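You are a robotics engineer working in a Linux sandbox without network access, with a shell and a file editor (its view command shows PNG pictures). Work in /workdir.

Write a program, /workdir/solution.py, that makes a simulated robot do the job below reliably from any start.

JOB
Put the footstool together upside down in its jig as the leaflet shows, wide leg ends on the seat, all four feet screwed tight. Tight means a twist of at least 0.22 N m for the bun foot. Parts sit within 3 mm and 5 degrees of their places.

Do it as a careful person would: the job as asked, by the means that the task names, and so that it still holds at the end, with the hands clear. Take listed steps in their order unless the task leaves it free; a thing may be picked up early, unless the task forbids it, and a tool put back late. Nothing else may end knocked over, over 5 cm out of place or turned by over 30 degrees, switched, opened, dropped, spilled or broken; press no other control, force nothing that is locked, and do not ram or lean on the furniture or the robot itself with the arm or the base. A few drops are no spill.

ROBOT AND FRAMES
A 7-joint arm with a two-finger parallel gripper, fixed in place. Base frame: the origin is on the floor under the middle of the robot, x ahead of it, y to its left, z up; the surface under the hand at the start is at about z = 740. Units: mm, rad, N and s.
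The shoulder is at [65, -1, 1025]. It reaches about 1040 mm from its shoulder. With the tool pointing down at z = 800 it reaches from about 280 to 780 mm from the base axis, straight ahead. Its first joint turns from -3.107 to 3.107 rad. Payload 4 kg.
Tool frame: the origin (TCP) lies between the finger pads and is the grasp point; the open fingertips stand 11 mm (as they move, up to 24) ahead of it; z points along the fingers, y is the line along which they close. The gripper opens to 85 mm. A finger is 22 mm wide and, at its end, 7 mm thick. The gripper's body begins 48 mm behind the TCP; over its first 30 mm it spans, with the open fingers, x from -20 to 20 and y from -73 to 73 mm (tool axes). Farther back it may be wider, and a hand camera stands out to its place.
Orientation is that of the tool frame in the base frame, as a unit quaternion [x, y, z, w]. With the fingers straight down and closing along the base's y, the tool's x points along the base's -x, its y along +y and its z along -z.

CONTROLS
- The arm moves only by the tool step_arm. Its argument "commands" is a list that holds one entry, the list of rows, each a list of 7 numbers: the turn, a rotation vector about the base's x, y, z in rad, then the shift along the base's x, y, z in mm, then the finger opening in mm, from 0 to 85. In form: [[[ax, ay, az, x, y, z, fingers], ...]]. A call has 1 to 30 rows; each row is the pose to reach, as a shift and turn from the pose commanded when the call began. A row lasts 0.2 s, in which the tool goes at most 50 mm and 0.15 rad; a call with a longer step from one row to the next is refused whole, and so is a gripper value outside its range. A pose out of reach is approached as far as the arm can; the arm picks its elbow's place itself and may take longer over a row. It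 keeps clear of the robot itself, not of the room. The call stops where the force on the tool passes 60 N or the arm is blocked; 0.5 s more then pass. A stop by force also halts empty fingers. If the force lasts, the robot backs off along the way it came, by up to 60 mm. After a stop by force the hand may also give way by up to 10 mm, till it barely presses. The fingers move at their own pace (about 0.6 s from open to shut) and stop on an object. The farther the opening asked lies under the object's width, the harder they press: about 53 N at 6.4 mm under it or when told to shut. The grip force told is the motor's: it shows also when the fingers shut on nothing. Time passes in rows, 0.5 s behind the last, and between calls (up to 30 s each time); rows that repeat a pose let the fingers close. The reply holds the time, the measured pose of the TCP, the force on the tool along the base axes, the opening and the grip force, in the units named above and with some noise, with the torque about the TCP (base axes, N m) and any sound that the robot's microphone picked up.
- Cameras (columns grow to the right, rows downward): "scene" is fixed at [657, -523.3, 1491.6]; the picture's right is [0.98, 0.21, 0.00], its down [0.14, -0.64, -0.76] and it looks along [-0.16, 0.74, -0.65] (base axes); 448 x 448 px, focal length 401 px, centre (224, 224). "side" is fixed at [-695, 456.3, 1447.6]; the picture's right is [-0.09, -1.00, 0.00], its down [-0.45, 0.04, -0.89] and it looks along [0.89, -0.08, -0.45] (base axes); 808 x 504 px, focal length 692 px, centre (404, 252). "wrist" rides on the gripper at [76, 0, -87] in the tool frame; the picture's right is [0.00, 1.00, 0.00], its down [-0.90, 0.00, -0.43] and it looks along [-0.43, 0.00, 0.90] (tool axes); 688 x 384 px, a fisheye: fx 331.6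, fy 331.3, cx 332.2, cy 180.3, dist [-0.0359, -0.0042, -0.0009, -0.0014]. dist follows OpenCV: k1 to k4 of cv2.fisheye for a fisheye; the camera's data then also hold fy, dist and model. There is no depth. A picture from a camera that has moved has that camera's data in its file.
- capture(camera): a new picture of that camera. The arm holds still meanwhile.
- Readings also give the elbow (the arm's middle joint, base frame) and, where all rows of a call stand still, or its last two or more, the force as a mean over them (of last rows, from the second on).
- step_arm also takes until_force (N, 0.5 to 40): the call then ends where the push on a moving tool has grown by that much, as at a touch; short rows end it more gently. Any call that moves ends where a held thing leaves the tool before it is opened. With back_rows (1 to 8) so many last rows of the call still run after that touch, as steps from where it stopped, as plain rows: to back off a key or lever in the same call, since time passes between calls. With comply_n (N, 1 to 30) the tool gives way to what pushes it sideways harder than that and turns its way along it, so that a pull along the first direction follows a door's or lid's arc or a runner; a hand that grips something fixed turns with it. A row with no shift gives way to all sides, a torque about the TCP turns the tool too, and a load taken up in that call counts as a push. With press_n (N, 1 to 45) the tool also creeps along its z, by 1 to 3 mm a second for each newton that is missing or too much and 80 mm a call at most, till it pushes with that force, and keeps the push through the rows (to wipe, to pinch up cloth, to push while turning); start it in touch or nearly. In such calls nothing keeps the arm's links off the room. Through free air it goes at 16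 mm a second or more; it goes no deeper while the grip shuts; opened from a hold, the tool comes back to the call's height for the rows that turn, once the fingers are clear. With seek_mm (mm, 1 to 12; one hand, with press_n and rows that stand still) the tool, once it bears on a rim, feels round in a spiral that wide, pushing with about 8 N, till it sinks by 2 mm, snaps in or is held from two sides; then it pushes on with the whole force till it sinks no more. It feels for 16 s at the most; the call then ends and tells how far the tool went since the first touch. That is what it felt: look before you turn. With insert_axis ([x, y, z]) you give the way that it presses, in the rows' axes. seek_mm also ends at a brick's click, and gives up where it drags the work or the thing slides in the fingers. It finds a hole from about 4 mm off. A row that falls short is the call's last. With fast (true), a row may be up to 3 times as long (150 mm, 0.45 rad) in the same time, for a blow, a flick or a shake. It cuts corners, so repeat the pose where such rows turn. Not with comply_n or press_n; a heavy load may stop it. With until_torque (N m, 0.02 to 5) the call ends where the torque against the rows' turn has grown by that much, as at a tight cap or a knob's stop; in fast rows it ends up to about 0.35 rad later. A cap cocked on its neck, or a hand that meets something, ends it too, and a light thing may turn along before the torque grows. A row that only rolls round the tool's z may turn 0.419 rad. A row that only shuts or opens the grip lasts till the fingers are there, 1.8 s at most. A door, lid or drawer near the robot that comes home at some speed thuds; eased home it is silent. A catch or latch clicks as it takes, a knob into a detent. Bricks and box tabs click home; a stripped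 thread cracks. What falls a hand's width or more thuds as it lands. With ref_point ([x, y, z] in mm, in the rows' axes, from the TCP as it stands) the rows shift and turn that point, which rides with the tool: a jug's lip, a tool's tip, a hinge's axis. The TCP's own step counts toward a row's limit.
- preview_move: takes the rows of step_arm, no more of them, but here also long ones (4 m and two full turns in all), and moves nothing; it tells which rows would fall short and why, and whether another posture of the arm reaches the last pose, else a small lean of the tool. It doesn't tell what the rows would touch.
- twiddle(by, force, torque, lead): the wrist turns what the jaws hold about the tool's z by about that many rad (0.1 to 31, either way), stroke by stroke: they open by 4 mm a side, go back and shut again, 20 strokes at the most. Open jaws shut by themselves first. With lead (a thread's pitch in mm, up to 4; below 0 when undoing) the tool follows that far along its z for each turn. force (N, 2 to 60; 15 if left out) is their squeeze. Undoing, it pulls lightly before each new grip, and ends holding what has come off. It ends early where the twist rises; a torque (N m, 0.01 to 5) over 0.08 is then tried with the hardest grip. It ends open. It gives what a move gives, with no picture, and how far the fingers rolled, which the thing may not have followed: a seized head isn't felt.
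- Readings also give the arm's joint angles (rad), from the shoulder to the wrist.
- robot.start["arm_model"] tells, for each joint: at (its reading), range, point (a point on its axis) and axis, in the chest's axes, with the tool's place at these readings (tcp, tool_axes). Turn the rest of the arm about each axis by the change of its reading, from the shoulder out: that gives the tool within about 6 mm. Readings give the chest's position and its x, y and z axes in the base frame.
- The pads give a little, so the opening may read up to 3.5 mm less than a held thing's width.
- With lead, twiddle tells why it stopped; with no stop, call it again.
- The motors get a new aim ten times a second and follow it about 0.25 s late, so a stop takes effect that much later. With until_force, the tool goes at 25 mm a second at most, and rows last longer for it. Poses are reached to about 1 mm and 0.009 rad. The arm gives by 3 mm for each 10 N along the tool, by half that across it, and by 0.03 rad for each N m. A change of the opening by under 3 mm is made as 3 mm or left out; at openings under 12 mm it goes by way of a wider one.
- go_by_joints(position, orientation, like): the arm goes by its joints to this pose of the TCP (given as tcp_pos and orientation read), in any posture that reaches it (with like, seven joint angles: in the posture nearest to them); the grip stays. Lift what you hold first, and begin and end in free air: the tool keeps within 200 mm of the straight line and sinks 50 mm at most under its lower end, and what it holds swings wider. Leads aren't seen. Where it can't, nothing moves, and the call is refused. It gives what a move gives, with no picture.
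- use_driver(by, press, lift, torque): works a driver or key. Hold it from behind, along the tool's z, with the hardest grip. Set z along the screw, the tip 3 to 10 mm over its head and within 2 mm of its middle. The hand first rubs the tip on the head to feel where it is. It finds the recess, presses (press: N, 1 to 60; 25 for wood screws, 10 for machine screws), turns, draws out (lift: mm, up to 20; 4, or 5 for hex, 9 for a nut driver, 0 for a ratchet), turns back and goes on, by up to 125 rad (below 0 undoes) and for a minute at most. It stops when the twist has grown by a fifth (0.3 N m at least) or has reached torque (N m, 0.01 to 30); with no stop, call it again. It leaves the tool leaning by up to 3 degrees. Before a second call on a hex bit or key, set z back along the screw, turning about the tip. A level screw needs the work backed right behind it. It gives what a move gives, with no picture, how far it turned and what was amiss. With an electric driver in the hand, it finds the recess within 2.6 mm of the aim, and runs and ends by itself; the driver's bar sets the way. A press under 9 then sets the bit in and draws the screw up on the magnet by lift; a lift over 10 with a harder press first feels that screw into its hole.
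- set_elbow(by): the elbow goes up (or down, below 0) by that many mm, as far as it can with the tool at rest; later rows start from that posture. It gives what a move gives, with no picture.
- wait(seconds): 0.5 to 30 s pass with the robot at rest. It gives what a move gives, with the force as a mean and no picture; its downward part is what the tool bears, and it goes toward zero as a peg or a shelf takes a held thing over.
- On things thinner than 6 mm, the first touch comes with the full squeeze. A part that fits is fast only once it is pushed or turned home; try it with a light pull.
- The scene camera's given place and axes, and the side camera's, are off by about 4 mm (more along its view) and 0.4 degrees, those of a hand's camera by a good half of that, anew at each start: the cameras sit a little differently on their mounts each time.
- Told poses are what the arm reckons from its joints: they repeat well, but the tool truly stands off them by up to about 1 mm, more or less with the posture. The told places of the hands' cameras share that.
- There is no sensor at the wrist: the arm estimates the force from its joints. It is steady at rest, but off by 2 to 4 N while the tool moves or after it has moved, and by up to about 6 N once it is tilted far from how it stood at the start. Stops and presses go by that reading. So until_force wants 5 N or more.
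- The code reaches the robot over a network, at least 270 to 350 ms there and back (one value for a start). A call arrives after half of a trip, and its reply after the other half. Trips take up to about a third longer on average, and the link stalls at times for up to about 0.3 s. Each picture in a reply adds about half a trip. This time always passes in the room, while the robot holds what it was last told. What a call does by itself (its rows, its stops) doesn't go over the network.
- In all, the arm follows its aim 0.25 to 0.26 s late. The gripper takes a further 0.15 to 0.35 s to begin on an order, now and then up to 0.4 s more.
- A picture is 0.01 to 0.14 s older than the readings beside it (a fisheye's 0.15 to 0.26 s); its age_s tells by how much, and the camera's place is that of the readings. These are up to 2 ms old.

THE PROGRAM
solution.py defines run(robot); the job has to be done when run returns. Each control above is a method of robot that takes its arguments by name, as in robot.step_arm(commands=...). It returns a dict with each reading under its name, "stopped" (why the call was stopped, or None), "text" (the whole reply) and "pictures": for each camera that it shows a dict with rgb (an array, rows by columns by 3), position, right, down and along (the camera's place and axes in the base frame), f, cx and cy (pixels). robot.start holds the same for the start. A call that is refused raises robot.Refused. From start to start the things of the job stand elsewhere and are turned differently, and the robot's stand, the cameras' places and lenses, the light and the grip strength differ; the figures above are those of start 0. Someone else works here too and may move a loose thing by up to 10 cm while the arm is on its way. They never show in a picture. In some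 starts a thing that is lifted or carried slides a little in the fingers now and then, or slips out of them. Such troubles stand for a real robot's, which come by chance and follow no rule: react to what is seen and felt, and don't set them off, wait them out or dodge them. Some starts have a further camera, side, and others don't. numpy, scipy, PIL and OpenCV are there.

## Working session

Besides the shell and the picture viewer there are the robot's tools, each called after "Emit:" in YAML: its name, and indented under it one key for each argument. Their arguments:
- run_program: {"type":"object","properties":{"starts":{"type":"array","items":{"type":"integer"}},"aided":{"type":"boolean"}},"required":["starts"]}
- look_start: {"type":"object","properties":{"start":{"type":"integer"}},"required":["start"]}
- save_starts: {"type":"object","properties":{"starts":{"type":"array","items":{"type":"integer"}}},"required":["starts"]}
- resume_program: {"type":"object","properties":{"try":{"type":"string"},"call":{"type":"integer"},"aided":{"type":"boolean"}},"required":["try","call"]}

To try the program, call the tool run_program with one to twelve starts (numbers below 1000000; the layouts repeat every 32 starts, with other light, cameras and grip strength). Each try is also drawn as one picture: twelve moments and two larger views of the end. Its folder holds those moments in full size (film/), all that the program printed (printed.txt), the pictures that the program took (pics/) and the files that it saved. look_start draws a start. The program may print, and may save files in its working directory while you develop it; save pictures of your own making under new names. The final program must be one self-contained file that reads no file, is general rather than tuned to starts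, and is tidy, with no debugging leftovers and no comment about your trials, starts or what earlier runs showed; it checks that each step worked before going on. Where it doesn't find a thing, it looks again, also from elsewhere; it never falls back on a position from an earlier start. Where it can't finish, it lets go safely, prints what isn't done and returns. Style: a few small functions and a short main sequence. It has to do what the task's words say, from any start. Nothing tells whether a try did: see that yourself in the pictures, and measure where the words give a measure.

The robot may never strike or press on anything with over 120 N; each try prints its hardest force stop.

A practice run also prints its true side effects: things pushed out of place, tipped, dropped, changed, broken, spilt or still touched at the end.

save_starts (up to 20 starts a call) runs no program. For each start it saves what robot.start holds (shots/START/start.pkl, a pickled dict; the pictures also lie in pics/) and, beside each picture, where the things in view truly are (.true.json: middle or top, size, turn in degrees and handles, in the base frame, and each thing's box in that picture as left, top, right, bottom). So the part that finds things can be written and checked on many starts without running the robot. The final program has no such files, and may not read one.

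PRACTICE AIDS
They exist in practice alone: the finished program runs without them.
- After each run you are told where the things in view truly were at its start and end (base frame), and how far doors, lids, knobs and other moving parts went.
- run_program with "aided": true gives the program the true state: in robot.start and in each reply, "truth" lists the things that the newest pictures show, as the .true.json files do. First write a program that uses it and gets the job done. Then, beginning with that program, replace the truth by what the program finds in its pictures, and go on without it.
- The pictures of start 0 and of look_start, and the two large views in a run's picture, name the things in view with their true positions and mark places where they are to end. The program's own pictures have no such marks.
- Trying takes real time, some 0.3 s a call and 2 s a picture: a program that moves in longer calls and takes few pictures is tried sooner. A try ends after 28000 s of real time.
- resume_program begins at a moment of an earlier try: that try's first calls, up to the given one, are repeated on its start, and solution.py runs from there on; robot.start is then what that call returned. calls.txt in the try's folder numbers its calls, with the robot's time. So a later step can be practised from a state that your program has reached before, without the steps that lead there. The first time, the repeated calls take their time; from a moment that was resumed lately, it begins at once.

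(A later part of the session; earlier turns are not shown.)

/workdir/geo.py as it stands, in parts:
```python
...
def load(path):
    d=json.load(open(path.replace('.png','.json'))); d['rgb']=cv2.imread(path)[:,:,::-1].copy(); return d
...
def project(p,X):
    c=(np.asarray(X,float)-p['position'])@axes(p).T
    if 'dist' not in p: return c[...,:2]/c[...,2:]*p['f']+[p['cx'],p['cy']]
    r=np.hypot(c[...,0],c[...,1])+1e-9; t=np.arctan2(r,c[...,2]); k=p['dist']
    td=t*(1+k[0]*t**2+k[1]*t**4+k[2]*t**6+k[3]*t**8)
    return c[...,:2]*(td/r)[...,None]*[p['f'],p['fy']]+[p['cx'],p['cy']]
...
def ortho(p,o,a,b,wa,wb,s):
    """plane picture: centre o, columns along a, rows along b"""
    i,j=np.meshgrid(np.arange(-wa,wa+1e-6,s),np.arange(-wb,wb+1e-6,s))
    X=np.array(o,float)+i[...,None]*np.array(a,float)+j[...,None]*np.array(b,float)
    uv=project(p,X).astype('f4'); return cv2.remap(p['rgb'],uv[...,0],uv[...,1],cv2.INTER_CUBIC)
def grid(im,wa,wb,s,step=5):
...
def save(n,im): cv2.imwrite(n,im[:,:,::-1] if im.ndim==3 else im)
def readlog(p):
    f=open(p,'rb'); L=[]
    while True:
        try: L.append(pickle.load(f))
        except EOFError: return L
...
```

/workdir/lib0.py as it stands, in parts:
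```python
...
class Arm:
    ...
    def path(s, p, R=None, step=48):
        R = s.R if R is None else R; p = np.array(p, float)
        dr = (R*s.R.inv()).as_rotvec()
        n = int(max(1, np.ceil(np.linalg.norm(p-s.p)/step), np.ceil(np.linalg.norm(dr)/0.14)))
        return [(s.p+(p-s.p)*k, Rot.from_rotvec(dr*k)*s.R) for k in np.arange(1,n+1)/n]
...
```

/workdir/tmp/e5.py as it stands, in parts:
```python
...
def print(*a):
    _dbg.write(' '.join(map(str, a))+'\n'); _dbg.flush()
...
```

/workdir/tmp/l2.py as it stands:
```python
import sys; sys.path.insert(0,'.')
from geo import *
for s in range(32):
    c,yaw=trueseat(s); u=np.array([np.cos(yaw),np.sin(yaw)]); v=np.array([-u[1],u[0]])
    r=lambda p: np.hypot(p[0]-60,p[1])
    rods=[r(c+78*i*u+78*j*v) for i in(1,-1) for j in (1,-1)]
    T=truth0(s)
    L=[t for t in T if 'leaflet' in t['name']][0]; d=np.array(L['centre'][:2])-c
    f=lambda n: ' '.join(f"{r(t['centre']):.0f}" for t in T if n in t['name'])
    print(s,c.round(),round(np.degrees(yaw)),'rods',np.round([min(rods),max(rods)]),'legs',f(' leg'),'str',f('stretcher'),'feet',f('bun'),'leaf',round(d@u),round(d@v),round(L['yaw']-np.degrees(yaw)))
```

View /workdir/tmp/a.png

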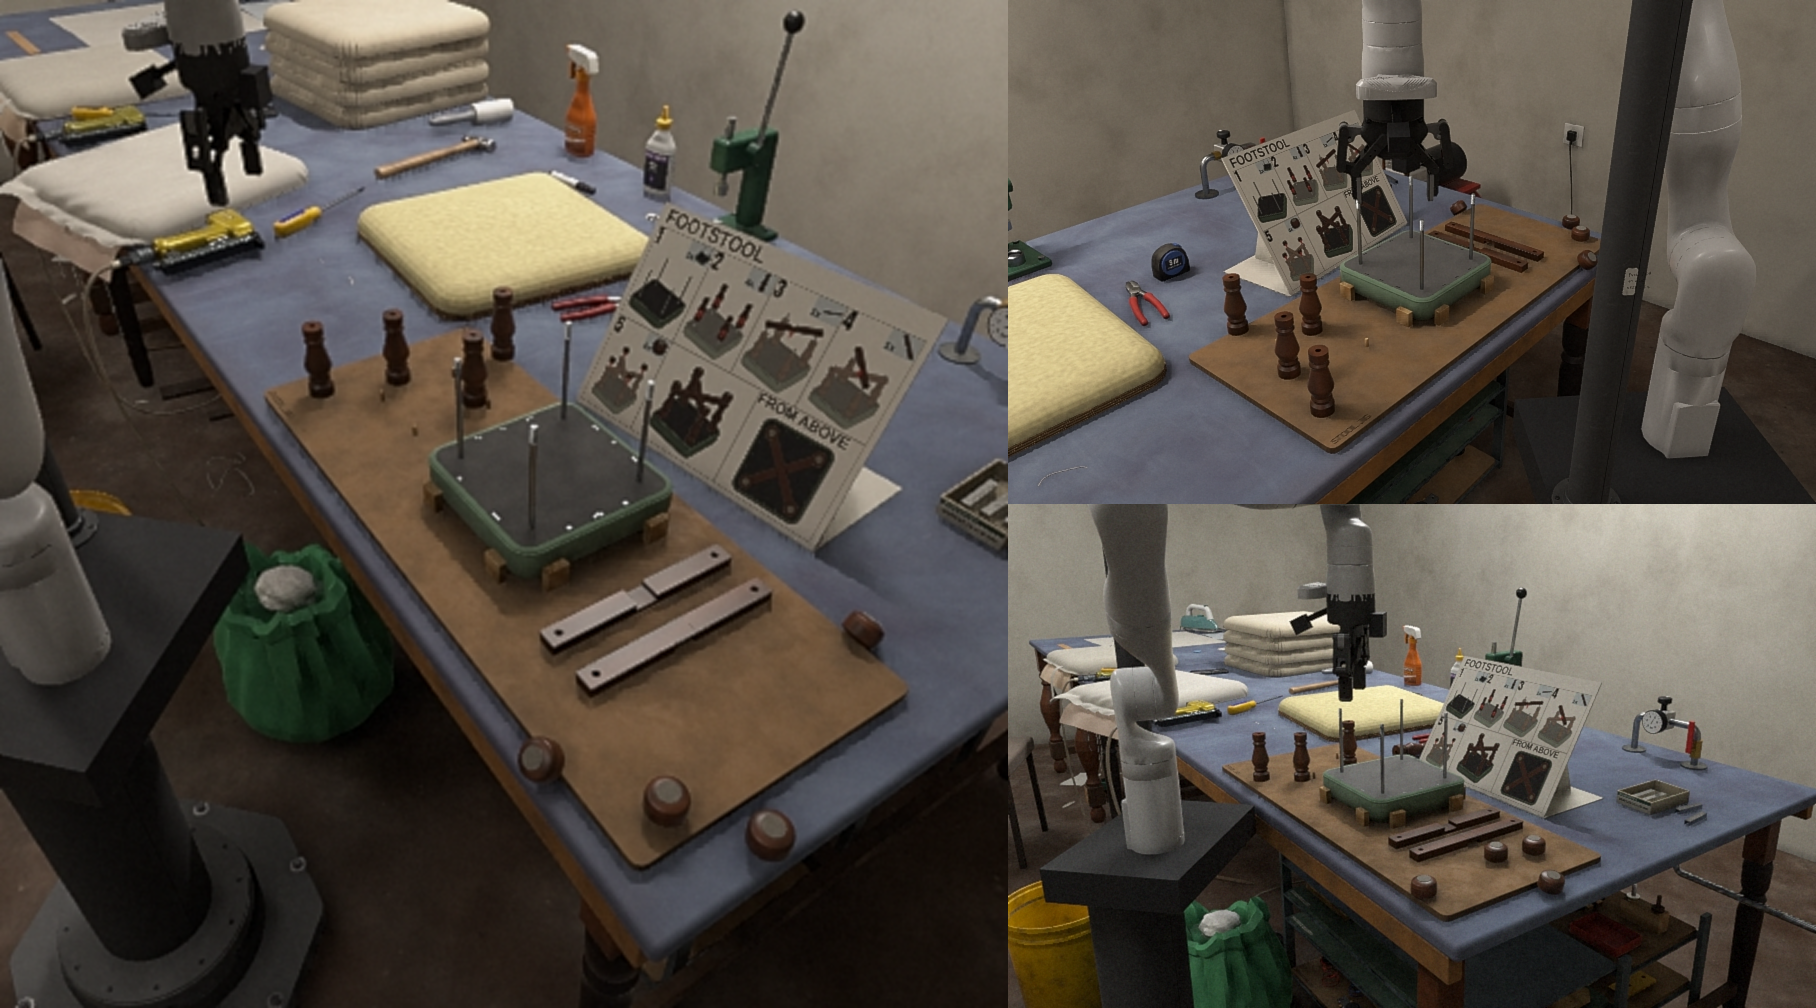

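```bash
cd /workdir && sed -i "s/L=\[t for t in T if 'leaflet' in t\['name'\]\]\[0\]; d=/L=([t for t in T if 'leaflet' in t['name']]+[dict(centre=c,yaw=0)])[0]; d=/" tmp/l2.py && python3 tmp/l2.py; python3 - <<'E'
import sys; sys.path.insert(0,'/workdir')
import pickle,numpy as np
d=pickle.load(open('/workdir/shots/0/start.pkl','rb')); print(d['arm_model'])
E
```

```text
0 [523. 340.] 45 rods [490. 667.] legs 607 630 526 754 str 625 657 feet 647 739 527 856 leaf 0 0 -45
1 [ 460. -130.] 0 rods [326. 521.] legs 290 541 350 548 str 508 552 feet 536 569 633 665 leaf 304 -25 -81
2 [558. 375.] 45 rods [539. 715.] legs 619 684 577 788 str 670 700 feet 675 708 549 843 leaf 0 0 -45
3 [488. 234.] 45 rods [395. 587.] legs 468 596 362 565 str 566 607 feet 600 733 657 756 leaf 0 0 -45
4 [460. -80.] 0 rods [322. 503.] legs 417 544 349 510 str 477 517 feet 490 561 667 723 leaf 302 -26 -85
5 [523. 339.] 45 rods [489. 666.] legs 483 697 513 748 str 625 657 feet 658 591 724 856 leaf 0 0 -45
6 [488. 234.] 45 rods [395. 587.] legs 466 713 344 579 str 566 607 feet 549 705 644 775 leaf 0 0 -45
7 [452. 340.] 45 rods [442. 607.] legs 443 715 569 591 str 558 588 feet 567 601 659 793 leaf 0 0 -45
8 [488. 233.] 45 rods [394. 587.] legs 340 512 456 599 str 566 606 feet 586 590 727 788 leaf 0 0 -45
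9 [460. -30.] 0 rods [326. 490.] legs 472 528 395 508 str 450 486 feet 431 592 351 669 leaf 285 91 -87
10 [382. 340.] 45 rods [396. 554.] legs 414 613 462 676 str 493 521 feet 589 534 635 693 leaf 315 -22 -104
11 [488. 304.] 45 rods [440. 618.] legs 531 703 511 605 str 581 615 feet 544 694 641 819 leaf 0 0 -45
12 [558. 304.] 45 rods [493. 680.] legs 586 679 472 724 str 649 684 feet 675 718 595 860 leaf 0 0 -45
13 [452. 269.] 45 rods [390. 570.] legs 398 727 355 546 str 537 574 feet 531 621 716 688 leaf 0 0 -45
14 [452. 269.] 45 rods [390. 570.] legs 343 638 511 576 str 537 574 feet 627 584 440 811 leaf 0 0 -45
15 [523. 340.] 45 rods [490. 667.] legs 625 735 537 682 str 625 657 feet 547 694 649 778 leaf 0 0 -45
16 [452. 269.] 45 rods [390. 570.] legs 484 591 522 641 str 537 574 feet 436 622 638 757 leaf 0 0 -45
17 [452. 269.] 45 rods [390. 570.] legs 554 551 482 599 str 537 574 feet 631 487 595 753 leaf 298 41 -94
18 [460. -80.] 0 rods [322. 503.] legs 288 477 455 537 str 477 517 feet 361 642 555 726 leaf 0 0 0
19 [488. 234.] 45 rods [395. 587.] legs 358 634 445 534 str 566 607 feet 627 533 633 734 leaf 0 0 -45
20 [452. 269.] 45 rods [390. 570.] legs 496 639 382 567 str 731 574 feet 509 416 595 699 leaf 0 0 -45
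21 [452. 340.] 45 rods [442. 607.] legs 594 679 498 634 str 558 588 feet 539 430 629 731 leaf 0 0 -45
22 [417. 375.] 45 rods [445. 603.] legs 526 598 523 687 str 539 565 feet 667 542 408 717 leaf 276 48 -92
23 [594. 269.] 45 rods [502. 698.] legs 548 676 510 612 str 676 715 feet 722 802 586 929 leaf 0 0 -45
24 [417. 304.] 45 rods [392. 558.] legs 531 572 385 603 str 513 546 feet 589 388 664 685 leaf 0 0 -45
25 [417. 304.] 45 rods [392. 558.] legs 559 601 361 669 str 513 546 feet 380 471 578 696 leaf 0 0 -45
26 [382. 340.] 45 rods [396. 554.] legs 604 654 458 712 str 493 521 feet 507 346 610 696 leaf 0 0 -45
27 [417. 304.] 45 rods [392. 558.] legs 517 612 342 673 str 513 546 feet 623 683 423 761 leaf 0 0 -45
28 [488. 304.] 45 rods [440. 618.] legs 571 676 400 665 str 581 615 feet 528 622 684 762 leaf 0 0 -45
29 [558. 304.] 45 rods [493. 680.] legs 504 661 584 701 str 649 684 feet 719 647 783 880 leaf 0 0 -45
30 [452. 269.] 45 rods [390. 570.] legs 384 543 451 730 str 537 574 feet 533 643 730 791 leaf 0 0 -45
31 [488. 234.] 45 rods [395. 587.] legs 510 512 366 622 str 566 607 feet 738 665 537 782 leaf 0 0 -45
{'at': [1.41494, 0.23038, 0.07086, 1.38841, -0.01658, 1.52001, 1.79734], 'range': [[-3.05433, 3.05433], [-2.19911, 2.19911], [-3.05433, 3.05433], [0.03491, 2.53073], [-3.05433, 3.05433], [-2.04204, 2.04204], [-3.05433, 3.05433]], 'point': [[60.0, 0.0, -128.4], [65.3, -0.8, 0.0], [79.1, 45.6, 204.8], [80.3, 94.5, 409.5], [120.7, 298.9, 399.5], [144.2, 402.0, 394.5], [144.1, 402.6, 227.1]], 'axis': [[0.0, 0.0, 1.0], [-0.9879, 0.1553, 0.0], [-0.0355, -0.2256, -0.9736], [-0.9747, 0.2229, -0.0162], [-0.2234, -0.9736, 0.0475], [-0.9747, 0.2237, 0.0005], [-0.0003, -0.0034, 1.0]], 'slides': [False, False, False, False, False, False, False], 'tcp': [144.1, 403.1, 85.0], 'tool_axes':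 [[-1.0, -0.0009, -0.0003], [-0.0009, 1.0, 0.0034], [0.0003, 0.0034, -1.0]]}
```

```bash
cd /workdir && python3 - <<'E'
import sys; sys.path.insert(0,'.')
from geo import *
np.set_printoptions(precision=2,suppress=True,linewidth=200)
for s in range(32):
    d=pickle.load(open(f'shots/{s}/start.pkl','rb')); print(s,d['chest position'],d['arm_model']['point'][0],d['tcp_pos'],end=' | ' if s%2==0 else '\n')
for r in ('007_start10','007_start22','007_start26','007_start24'):
    L=readlog(f'runs/{r}/log.pkl')
    for i,(n,k,o) in enumerate(L):
        if 'tcp_pos' not in o: continue
        z=Rot.from_quat(o['orientation']).apply([0,0,1]); w=np.array(o['tcp_pos'])-309.5*z; D=np.linalg.norm(w-[60,0,1025])
        if D>712: print(r,i,round(D,1),o['tcp_pos'],z,'j4',o['joint angles'][3],[ (a,b) for a,b in o.items() if 'reach' in a])
E
```

```text
0 [0.1, 0.1, 1024.9] [60.0, 0.0, -128.4] [143.8, 403.1, 1109.8] | 1 [-0.1, -0.1, 1024.8] [60.0, 0.0, -128.4] [432.2, -157.2, 1080.1]
2 [0.1, -0.1, 1024.9] [60.0, 0.0, -128.4] [197.2, 387.9, 1021.3] | 3 [0.1, 0.1, 1024.7] [60.0, 0.0, -128.4] [455.3, 65.5, 1105.1]
4 [0.0, -0.0, 1024.8] [60.0, 0.0, -128.4] [522.1, -30.8, 1026.1] | 5 [0.0, -0.1, 1024.8] [60.0, 0.0, -128.4] [460.2, -7.4, 1117.7]
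6 [-0.0, -0.1, 1024.8] [60.0, 0.0, -128.4] [256.0, 381.6, 1044.7] | 7 [0.0, 0.0, 1024.9] [60.0, 0.0, -128.4] [449.5, -97.5, 1047.4]
8 [0.1, 0.1, 1024.7] [60.0, 0.0, -128.4] [409.2, -108.9, 1104.8] | 9 [-0.0, -0.0, 1025.0] [60.0, 0.0, -128.4] [417.0, 52.5, 1078.1]
10 [-0.1, 0.0, 1024.7] [60.0, 0.0, -128.4] [310.8, 292.9, 1024.1] | 11 [0.1, 0.1, 1024.9] [60.0, 0.0, -128.4] [207.1, 409.9, 1029.2]
12 [-0.1, -0.1, 1024.9] [60.0, 0.0, -128.4] [281.7, 363.4, 1067.6] | 13 [-0.0, 0.1, 1024.9] [60.0, 0.0, -128.4] [444.1, -33.5, 1056.5]
14 [-0.2, -0.1, 1024.6] [60.0, 0.0, -128.4] [179.8, 416.4, 1039.4] | 15 [-0.1, 0.1, 1024.9] [60.0, 0.0, -128.4] [439.6, 204.9, 1085.4]
16 [0.2, 0.2, 1024.7] [60.0, 0.0, -128.4] [124.2, 355.5, 1089.4] | 17 [0.2, -0.1, 1025.0] [60.0, 0.0, -128.4] [327.7, 322.6, 1064.7]
18 [-0.1, 0.2, 1024.7] [60.0, 0.0, -128.4] [267.9, -373.7, 1085.8] | 19 [-0.1, -0.1, 1024.9] [60.0, 0.0, -128.4] [407.4, 212.9, 1103.9]
20 [0.1, -0.1, 1024.8] [60.0, 0.0, -128.4] [449.2, -7.9, 1039.8] | 21 [-0.1, 0.1, 1024.8] [60.0, 0.0, -128.4] [274.8, 368.7, 1028.1]
22 [0.2, 0.0, 1024.6] [60.0, 0.0, -128.4] [230.2, 398.1, 1023.4] | 23 [0.1, 0.1, 1024.9] [60.0, 0.0, -128.4] [440.5, -132.9, 1055.5]
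24 [-0.0, -0.0, 1024.8] [60.0, 0.0, -128.4] [491.0, -92.9, 1061.9] | 25 [0.1, 0.1, 1024.7] [60.0, 0.0, -128.4] [460.0, 2.9, 1084.0]
26 [-0.1, -0.0, 1024.9] [60.0, 0.0, -128.4] [522.3, 151.2, 1085.2] | 27 [-0.1, 0.0, 1024.9] [60.0, 0.0, -128.4] [137.9, 408.5, 1018.6]
28 [-0.0, -0.2, 1024.8] [60.0, 0.0, -128.4] [448.2, 102.5, 1115.4] | 29 [-0.2, 0.2, 1024.8] [60.0, 0.0, -128.4] [281.2, 363.8, 1098.4]
30 [0.1, 0.1, 1024.8] [60.0, 0.0, -128.4] [275.9, 368.0, 1078.3] | 31 [0.1, -0.0, 1025.1] [60.0, 0.0, -128.4] [457.8, -43.4, 1090.3]
007_start10 17 713.4 [264.5, 577.9, 1080.4] [ 0.  0. -1.] j4 0.471 []
007_start10 58 734.5 [238.3, 650.4, 1008.2] [-0.  0. -1.] j4 0.059 []
007_start10 65 734.5 [239.0, 652.2, 1002.8] [-0.  0. -1.] j4 0.056 [('out of reach, approached as far as the arm can', 'row 4 (row 4: joint 4 at its end (1 is at the shoulder); short by 30.0 mm and 0.0 rad)')]
007_start10 66 734.6 [238.7, 652.4, 1002.9] [-0.  0. -1.] j4 0.042 []
007_start10 67 735.3 [237.9, 651.0, 1008.3] [-0.  0. -1.] j4 0.028 [('out of reach, approached as far as the arm can', 'row 1 (row 1: joint 4 at its end (1 is at the shoulder); short by 26.0 mm and 0.0 rad)')]
007_start22 26 734.8 [357.5, 619.9, 1010.7] [ 0.02  0.04 -1.  ] j4 0.024 []
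007_start22 33 734.7 [356.5, 619.1, 1019.4] [ 0.02  0.05 -1.  ] j4 0.024 [('out of reach, approached as far as the arm can', 'row 4 (row 4: joint 4 at its end (1 is at the shoulder); short by 17.0 mm and 0.0 rad)')]
007_start26 10 716.0 [283.5, 614.1, 1010.0] [ 0.  0. -1.] j4 0.438 []
007_start26 17 734.7 [283.9, 613.8, 1053.1] [ 0.  0. -1.] j4 0.024 [('out of reach, approached as far as the arm can', 'row 5 (row 5: joint 4, 6 at its end (1 is at the shoulder); short by 28.0 mm and 0.0 rad)')]
007_start26 42 734.6 [238.3, 682.8, 1009.2] [ 0.02  0.1  -0.99] j4 0.056 [('out of reach, approached as far as the arm can', 'row 12 (row 12: joint 4 at its end (1 is at the shoulder); short by 8.0 mm and 0.017 rad)')]
007_start26 43 714.1 [234.2, 690.0, 931.3] [ 0.02  0.1  -1.  ] j4 0.468 []
007_start26 49 734.4 [234.6, 688.7, 1001.6] [ 0.02  0.11 -0.99] j4 0.061 [('out of reach, approached as far as the arm can', 'row 4 (row 4: joint 4 at its end (1 is at the shoulder); short by 34.0 mm and 0.0 rad)')]
```

```bash
cd /workdir && cat > tmp/c1.py <<'E'
import sys; sys.path.insert(0,'.')
from geo import *
items=[('006_start0',7),('006_start0',31),('006_start13',15),('006_start13',19),('006_start20',9),('006_start30',17),('007_start9',14),('007_start9',90),('007_start9',119),('007_start9',125),('007_start26',52),('007_start24',12)]
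ims=[]
for run,n in items:
    rgb=readlog(f'runs/{run}/log.pkl')[n][2]['pictures']['wrist']['rgb']
    c=np.log(cv2.GaussianBlur(rgb.astype('f4'),(0,0),0.7)+4)
    r=c[...,0]-c[...,1]; b=c[...,2]-c[...,1]
    W=np.clip(np.minimum((r+0.9*b)/0.16,(r-0.04)/0.12),0,1)
    im=np.dstack([W*255]*3)*0.75+rgb*0.25
    ims.append(cv2.resize(im.astype('u1'),None,fx=.85,fy=.85,interpolation=cv2.INTER_AREA))
save('tmp/a.png',np.vstack([np.hstack(ims[i:i+3]) for i in range(0,12,3)]))
E
python3 tmp/c1.py
```

```text
(no output)
```

View /workdir/tmp/a.png

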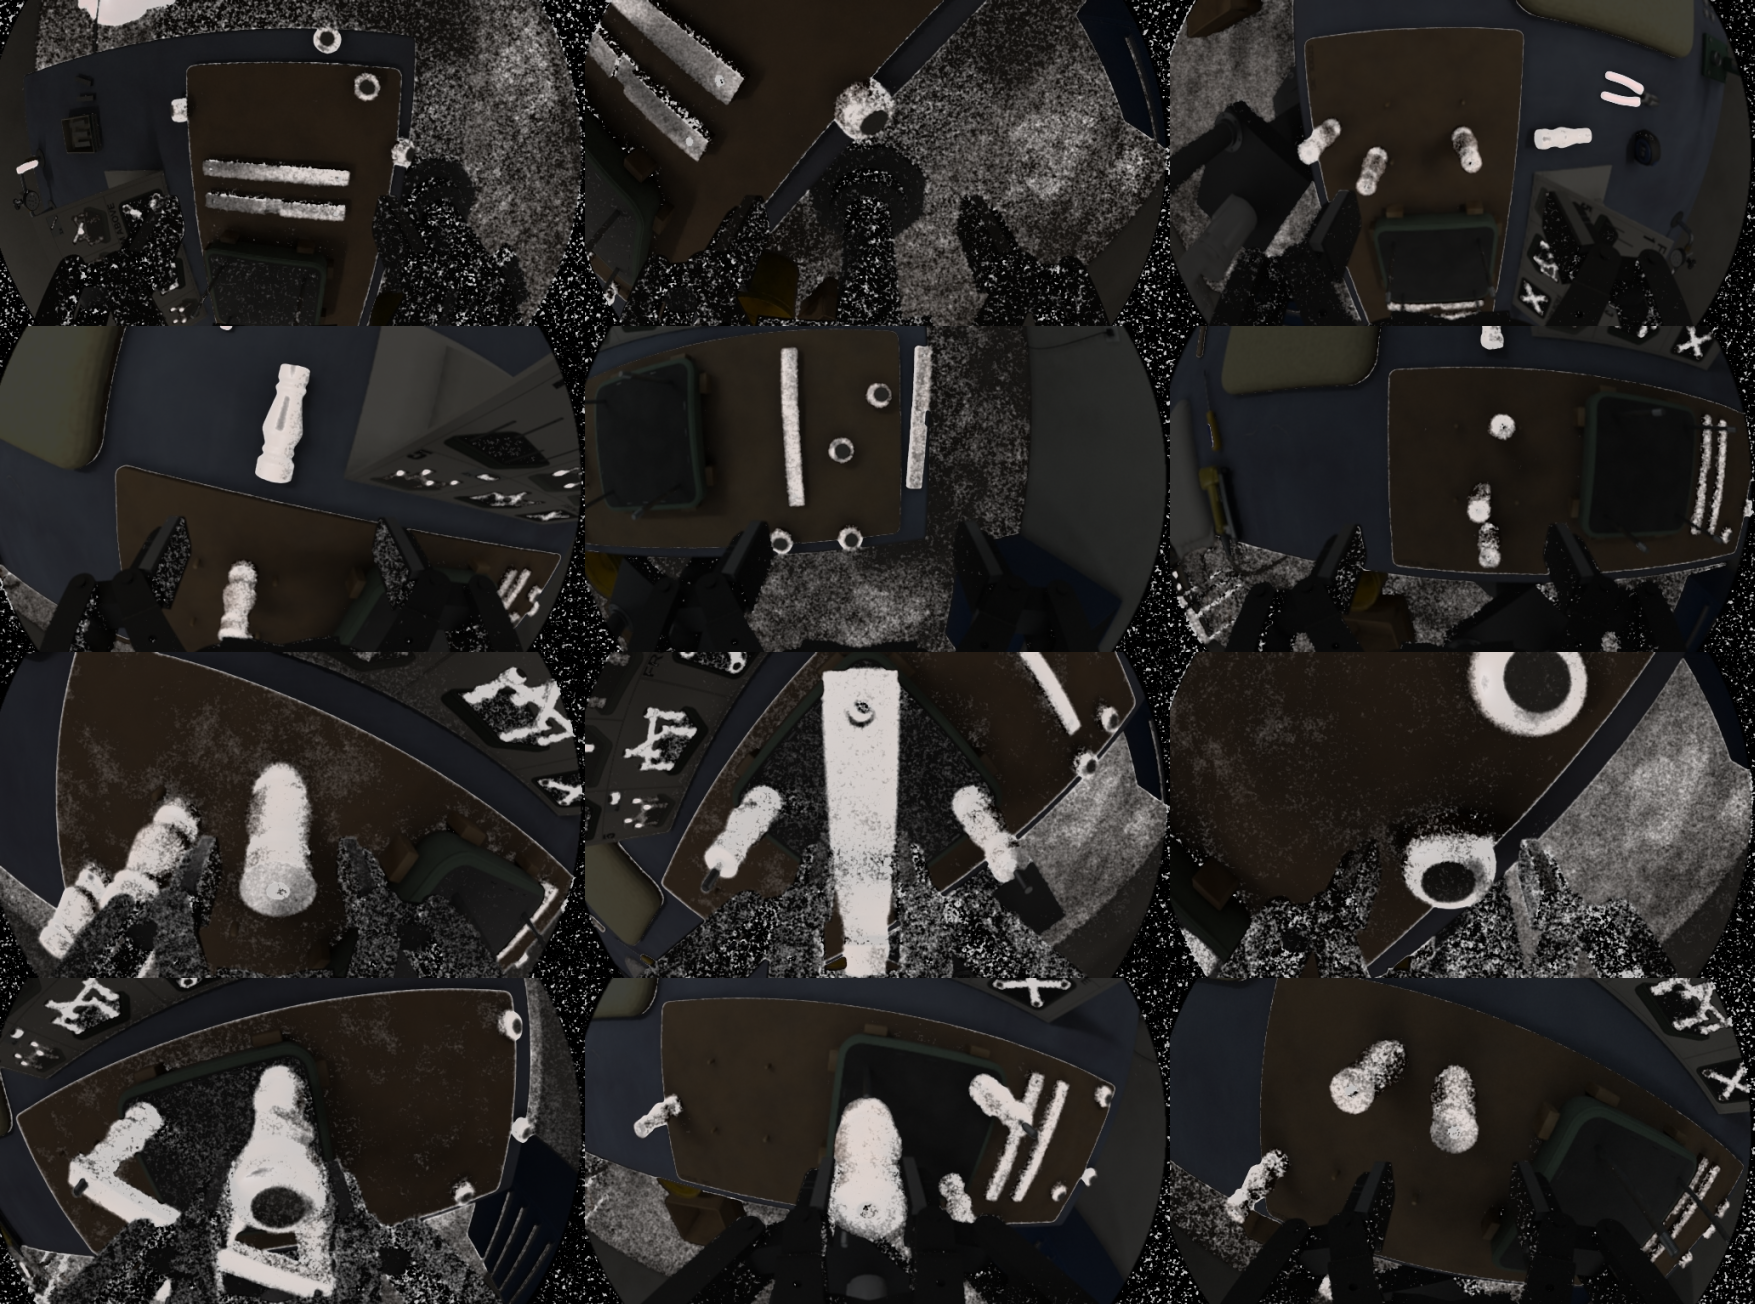

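```bash
cd /workdir && cat > tmp/c2.py <<'E'
import sys; sys.path.insert(0,'.')
from geo import *
ims=[]
for run,n in [('006_start13',19),('006_start30',19)]:
    o=readlog(f'runs/{run}/log.pkl')[n][2]; p=o['pictures']['wrist']
    t=[t for t in o['truth'] if ' leg' in t['name'] and t['tilt']>45][0]; print(t,p['position'])
    best=None
    c=np.array(t['centre'])
    im=ortho(p,c,[1,0,0],[0,1,0],70,70,.5).astype('f4')
    m=np.log(im[...,0]+4)-np.log(im[...,2]+4)>0.15
    n_,lab=cv2.connectedComponents(m.astype('u1')); m=lab==lab[140,140]
    y,x=np.nonzero(m); w,v=np.linalg.eigh(np.cov(x,y)); a=np.array([*v[:,1],0]); c=c+[(x.mean()-140)*.5,(y.mean()-140)*.5,0]
    ims.append(grid(ortho(p,c,a,np.cross([0,0,1],a),70,28,.08),70,28,.08))
save('tmp/a.png',np.vstack(ims))
E
python3 tmp/c2.py; ls runs/004_start1/pics
```

```text
{'name': 'turned stool leg', 'centre': [442.0, 619.0, 759.0], 'size': [39.0, 39.0, 110.0], 'yaw': 140.0, 'tilt': 94, 'foot_top_z': [727.0, 790.0]} [ 464.3  655.1 1026. ]
{'name': 'turned stool leg', 'centre': [435.0, 626.0, 759.0], 'size': [39.0, 39.0, 110.0], 'yaw': -41.0, 'tilt': 94, 'foot_top_z': [727.0, 790.0]} [ 455.9  662.5 1024.7]
000_scene.json
000_scene.png
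000_side.json
000_side.png
000_wrist.json
000_wrist.png
002_wrist.json
002_wrist.png
004_wrist.json
004_wrist.png
007_wrist.json
007_wrist.png
009_wrist.json
009_wrist.png
012_wrist.json
012_wrist.png
014_wrist.json
014_wrist.png
016_wrist.json
016_wrist.png
019_wrist.json
019_wrist.png
021_wrist.json
021_wrist.png
024_wrist.json
024_wrist.png
026_wrist.json
026_wrist.png
032_wrist.json
032_wrist.png
034_wrist.json
034_wrist.png
036_wrist.json
036_wrist.png
039_scene.json
039_scene.png
```

View /workdir/tmp/a.png

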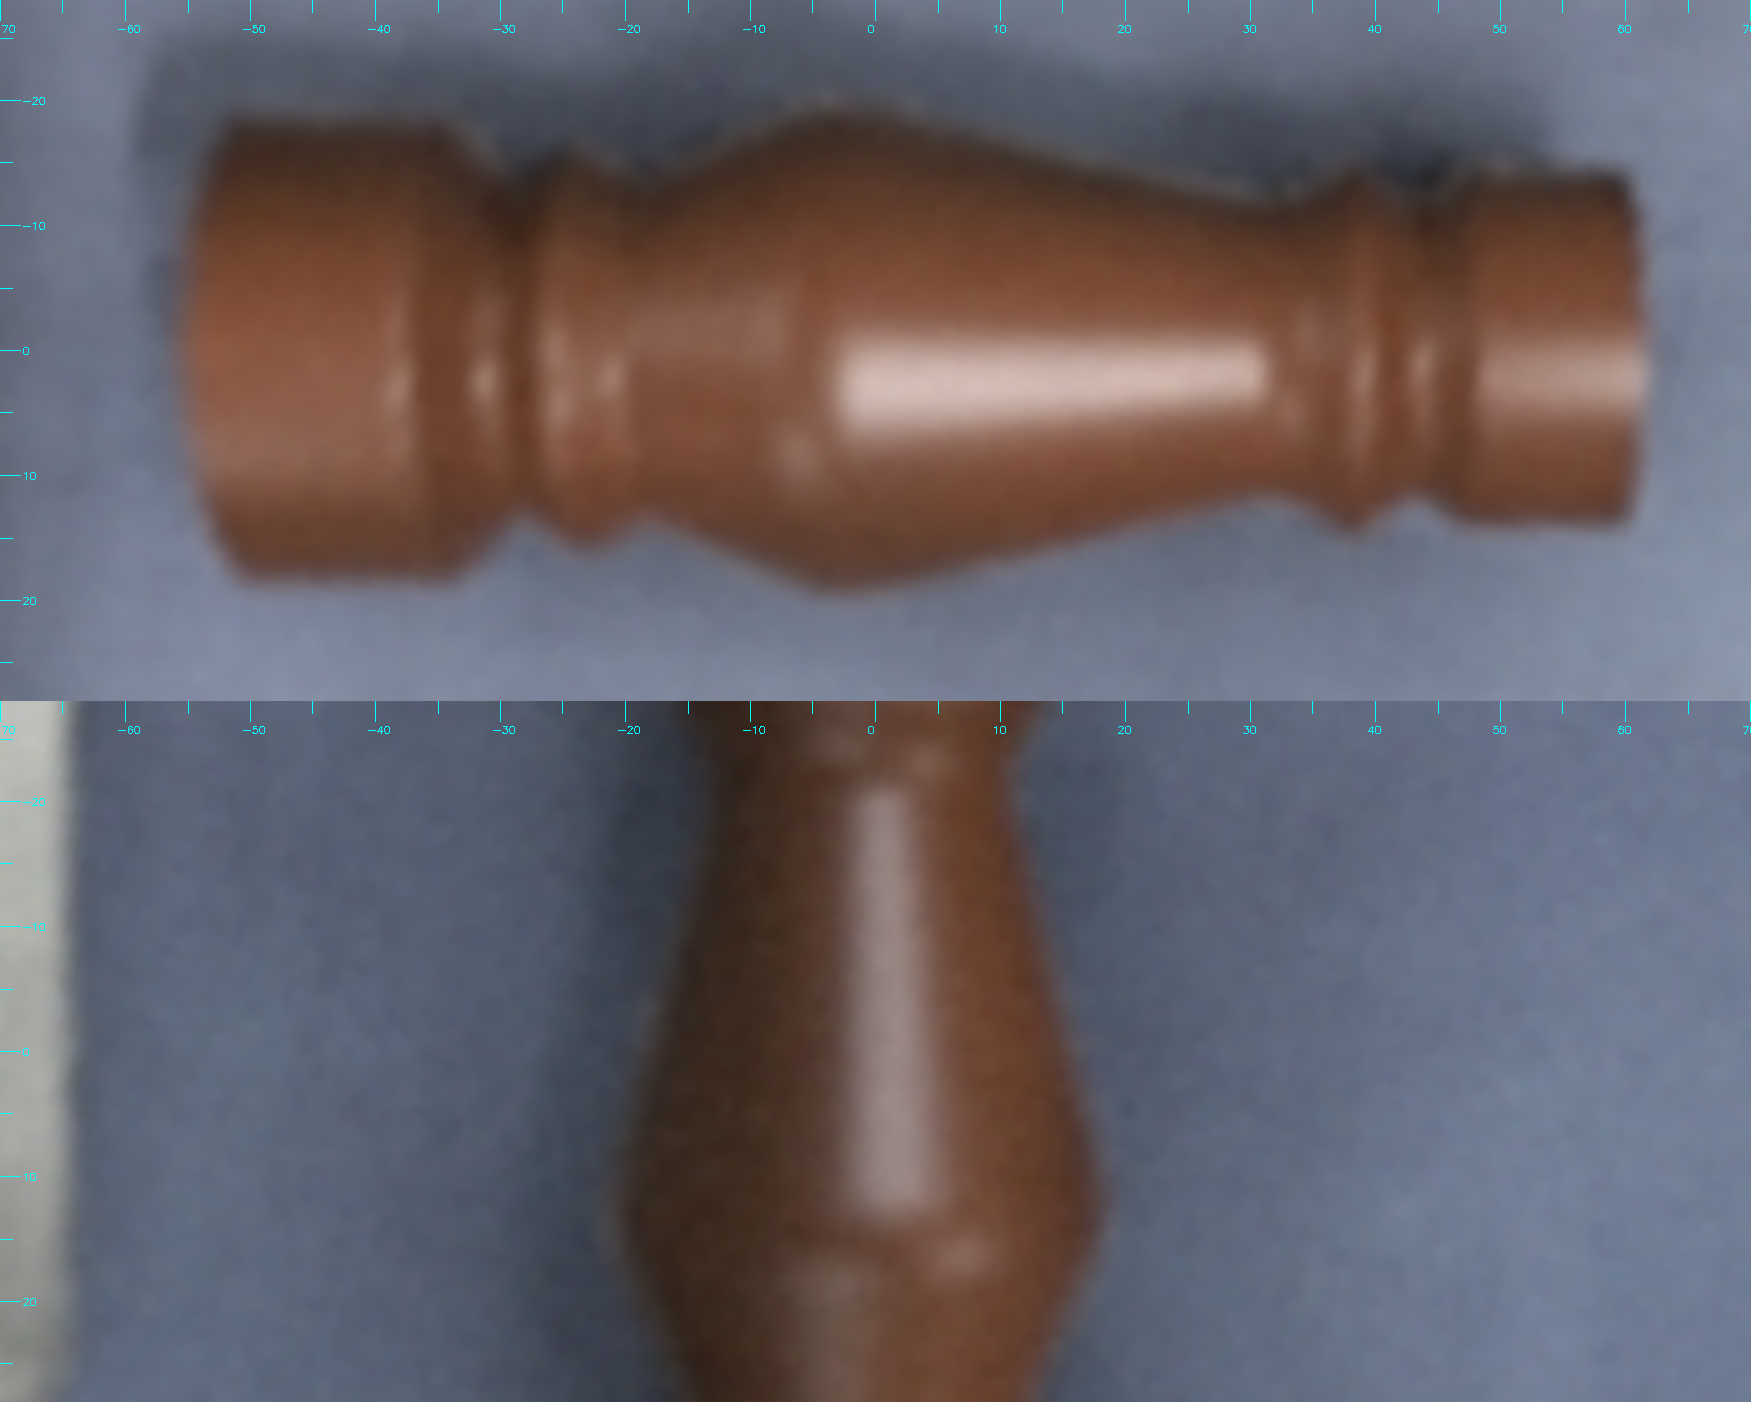

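```bash
cd /workdir && cat > tmp/c2.py <<'E'
import sys; sys.path.insert(0,'.')
from geo import *
ims=[]
def add(p,t):
    c=np.array(t['centre']); d=c-p['position']; D=np.linalg.norm(d); d/=D
    a=np.cross(d,[0,0,1]); a/=np.linalg.norm(a); b=np.cross(d,a)
    im=ortho(p,c,a,b,30,30,.11); im=(255*(im/255)**.6).astype('u1')
    im=grid(im,30,30,.11); cv2.putText(im,f"{np.degrees(np.arccos(-d[2])):.0f}deg tilt{t['tilt']} D{D:.0f}",(60,520),0,.7,(255,255,0),2); ims.append(im)
C=[]
for run in ['007_start9','007_start24','006_start0','006_start13','006_start30','004_start1']:
    try: L=readlog(f'runs/{run}/log.pkl')
    except: continue
    for i,(n,k,o) in enumerate(L):
        if n!='capture' or 'wrist' not in o['pictures']: continue
        p=o['pictures']['wrist']
        for t in o.get('truth',[]):
            if 'bun' not in t['name']: continue
            d=np.array(t['centre'])-p['position']; D=np.linalg.norm(d); uv=project(p,t['centre'])
            if 40<uv[0]<640 and 30<uv[1]<(300 if D<150 else 200): C.append((np.degrees(np.arccos(-d[2]/D)),D,p,t,run,i))
for lo,hi,n in [(60,90,2),(48,60,2),(30,48,1),(0,20,1)]:
    for c in sorted([c for c in C if lo<c[0]<hi],key=lambda c:c[1])[:n]: add(c[2],c[3]); print(c[4:],c[:2])
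while len(ims)<6: ims.append(ims[0]*0)
save('tmp/a.png',np.vstack([np.hstack(ims[:3]),np.hstack(ims[3:6])]))
E
python3 tmp/c2.py
```

```text
('007_start9', 76) (np.float64(51.58719007763428), np.float64(280.0475852422227))
('007_start24', 76) (np.float64(53.53487009562108), np.float64(292.9332005765137))
('007_start24', 112) (np.float64(36.88906684394055), np.float64(125.28144315899308))
('007_start9', 119) (np.float64(15.839486422100109), np.float64(104.36263699236424))
```

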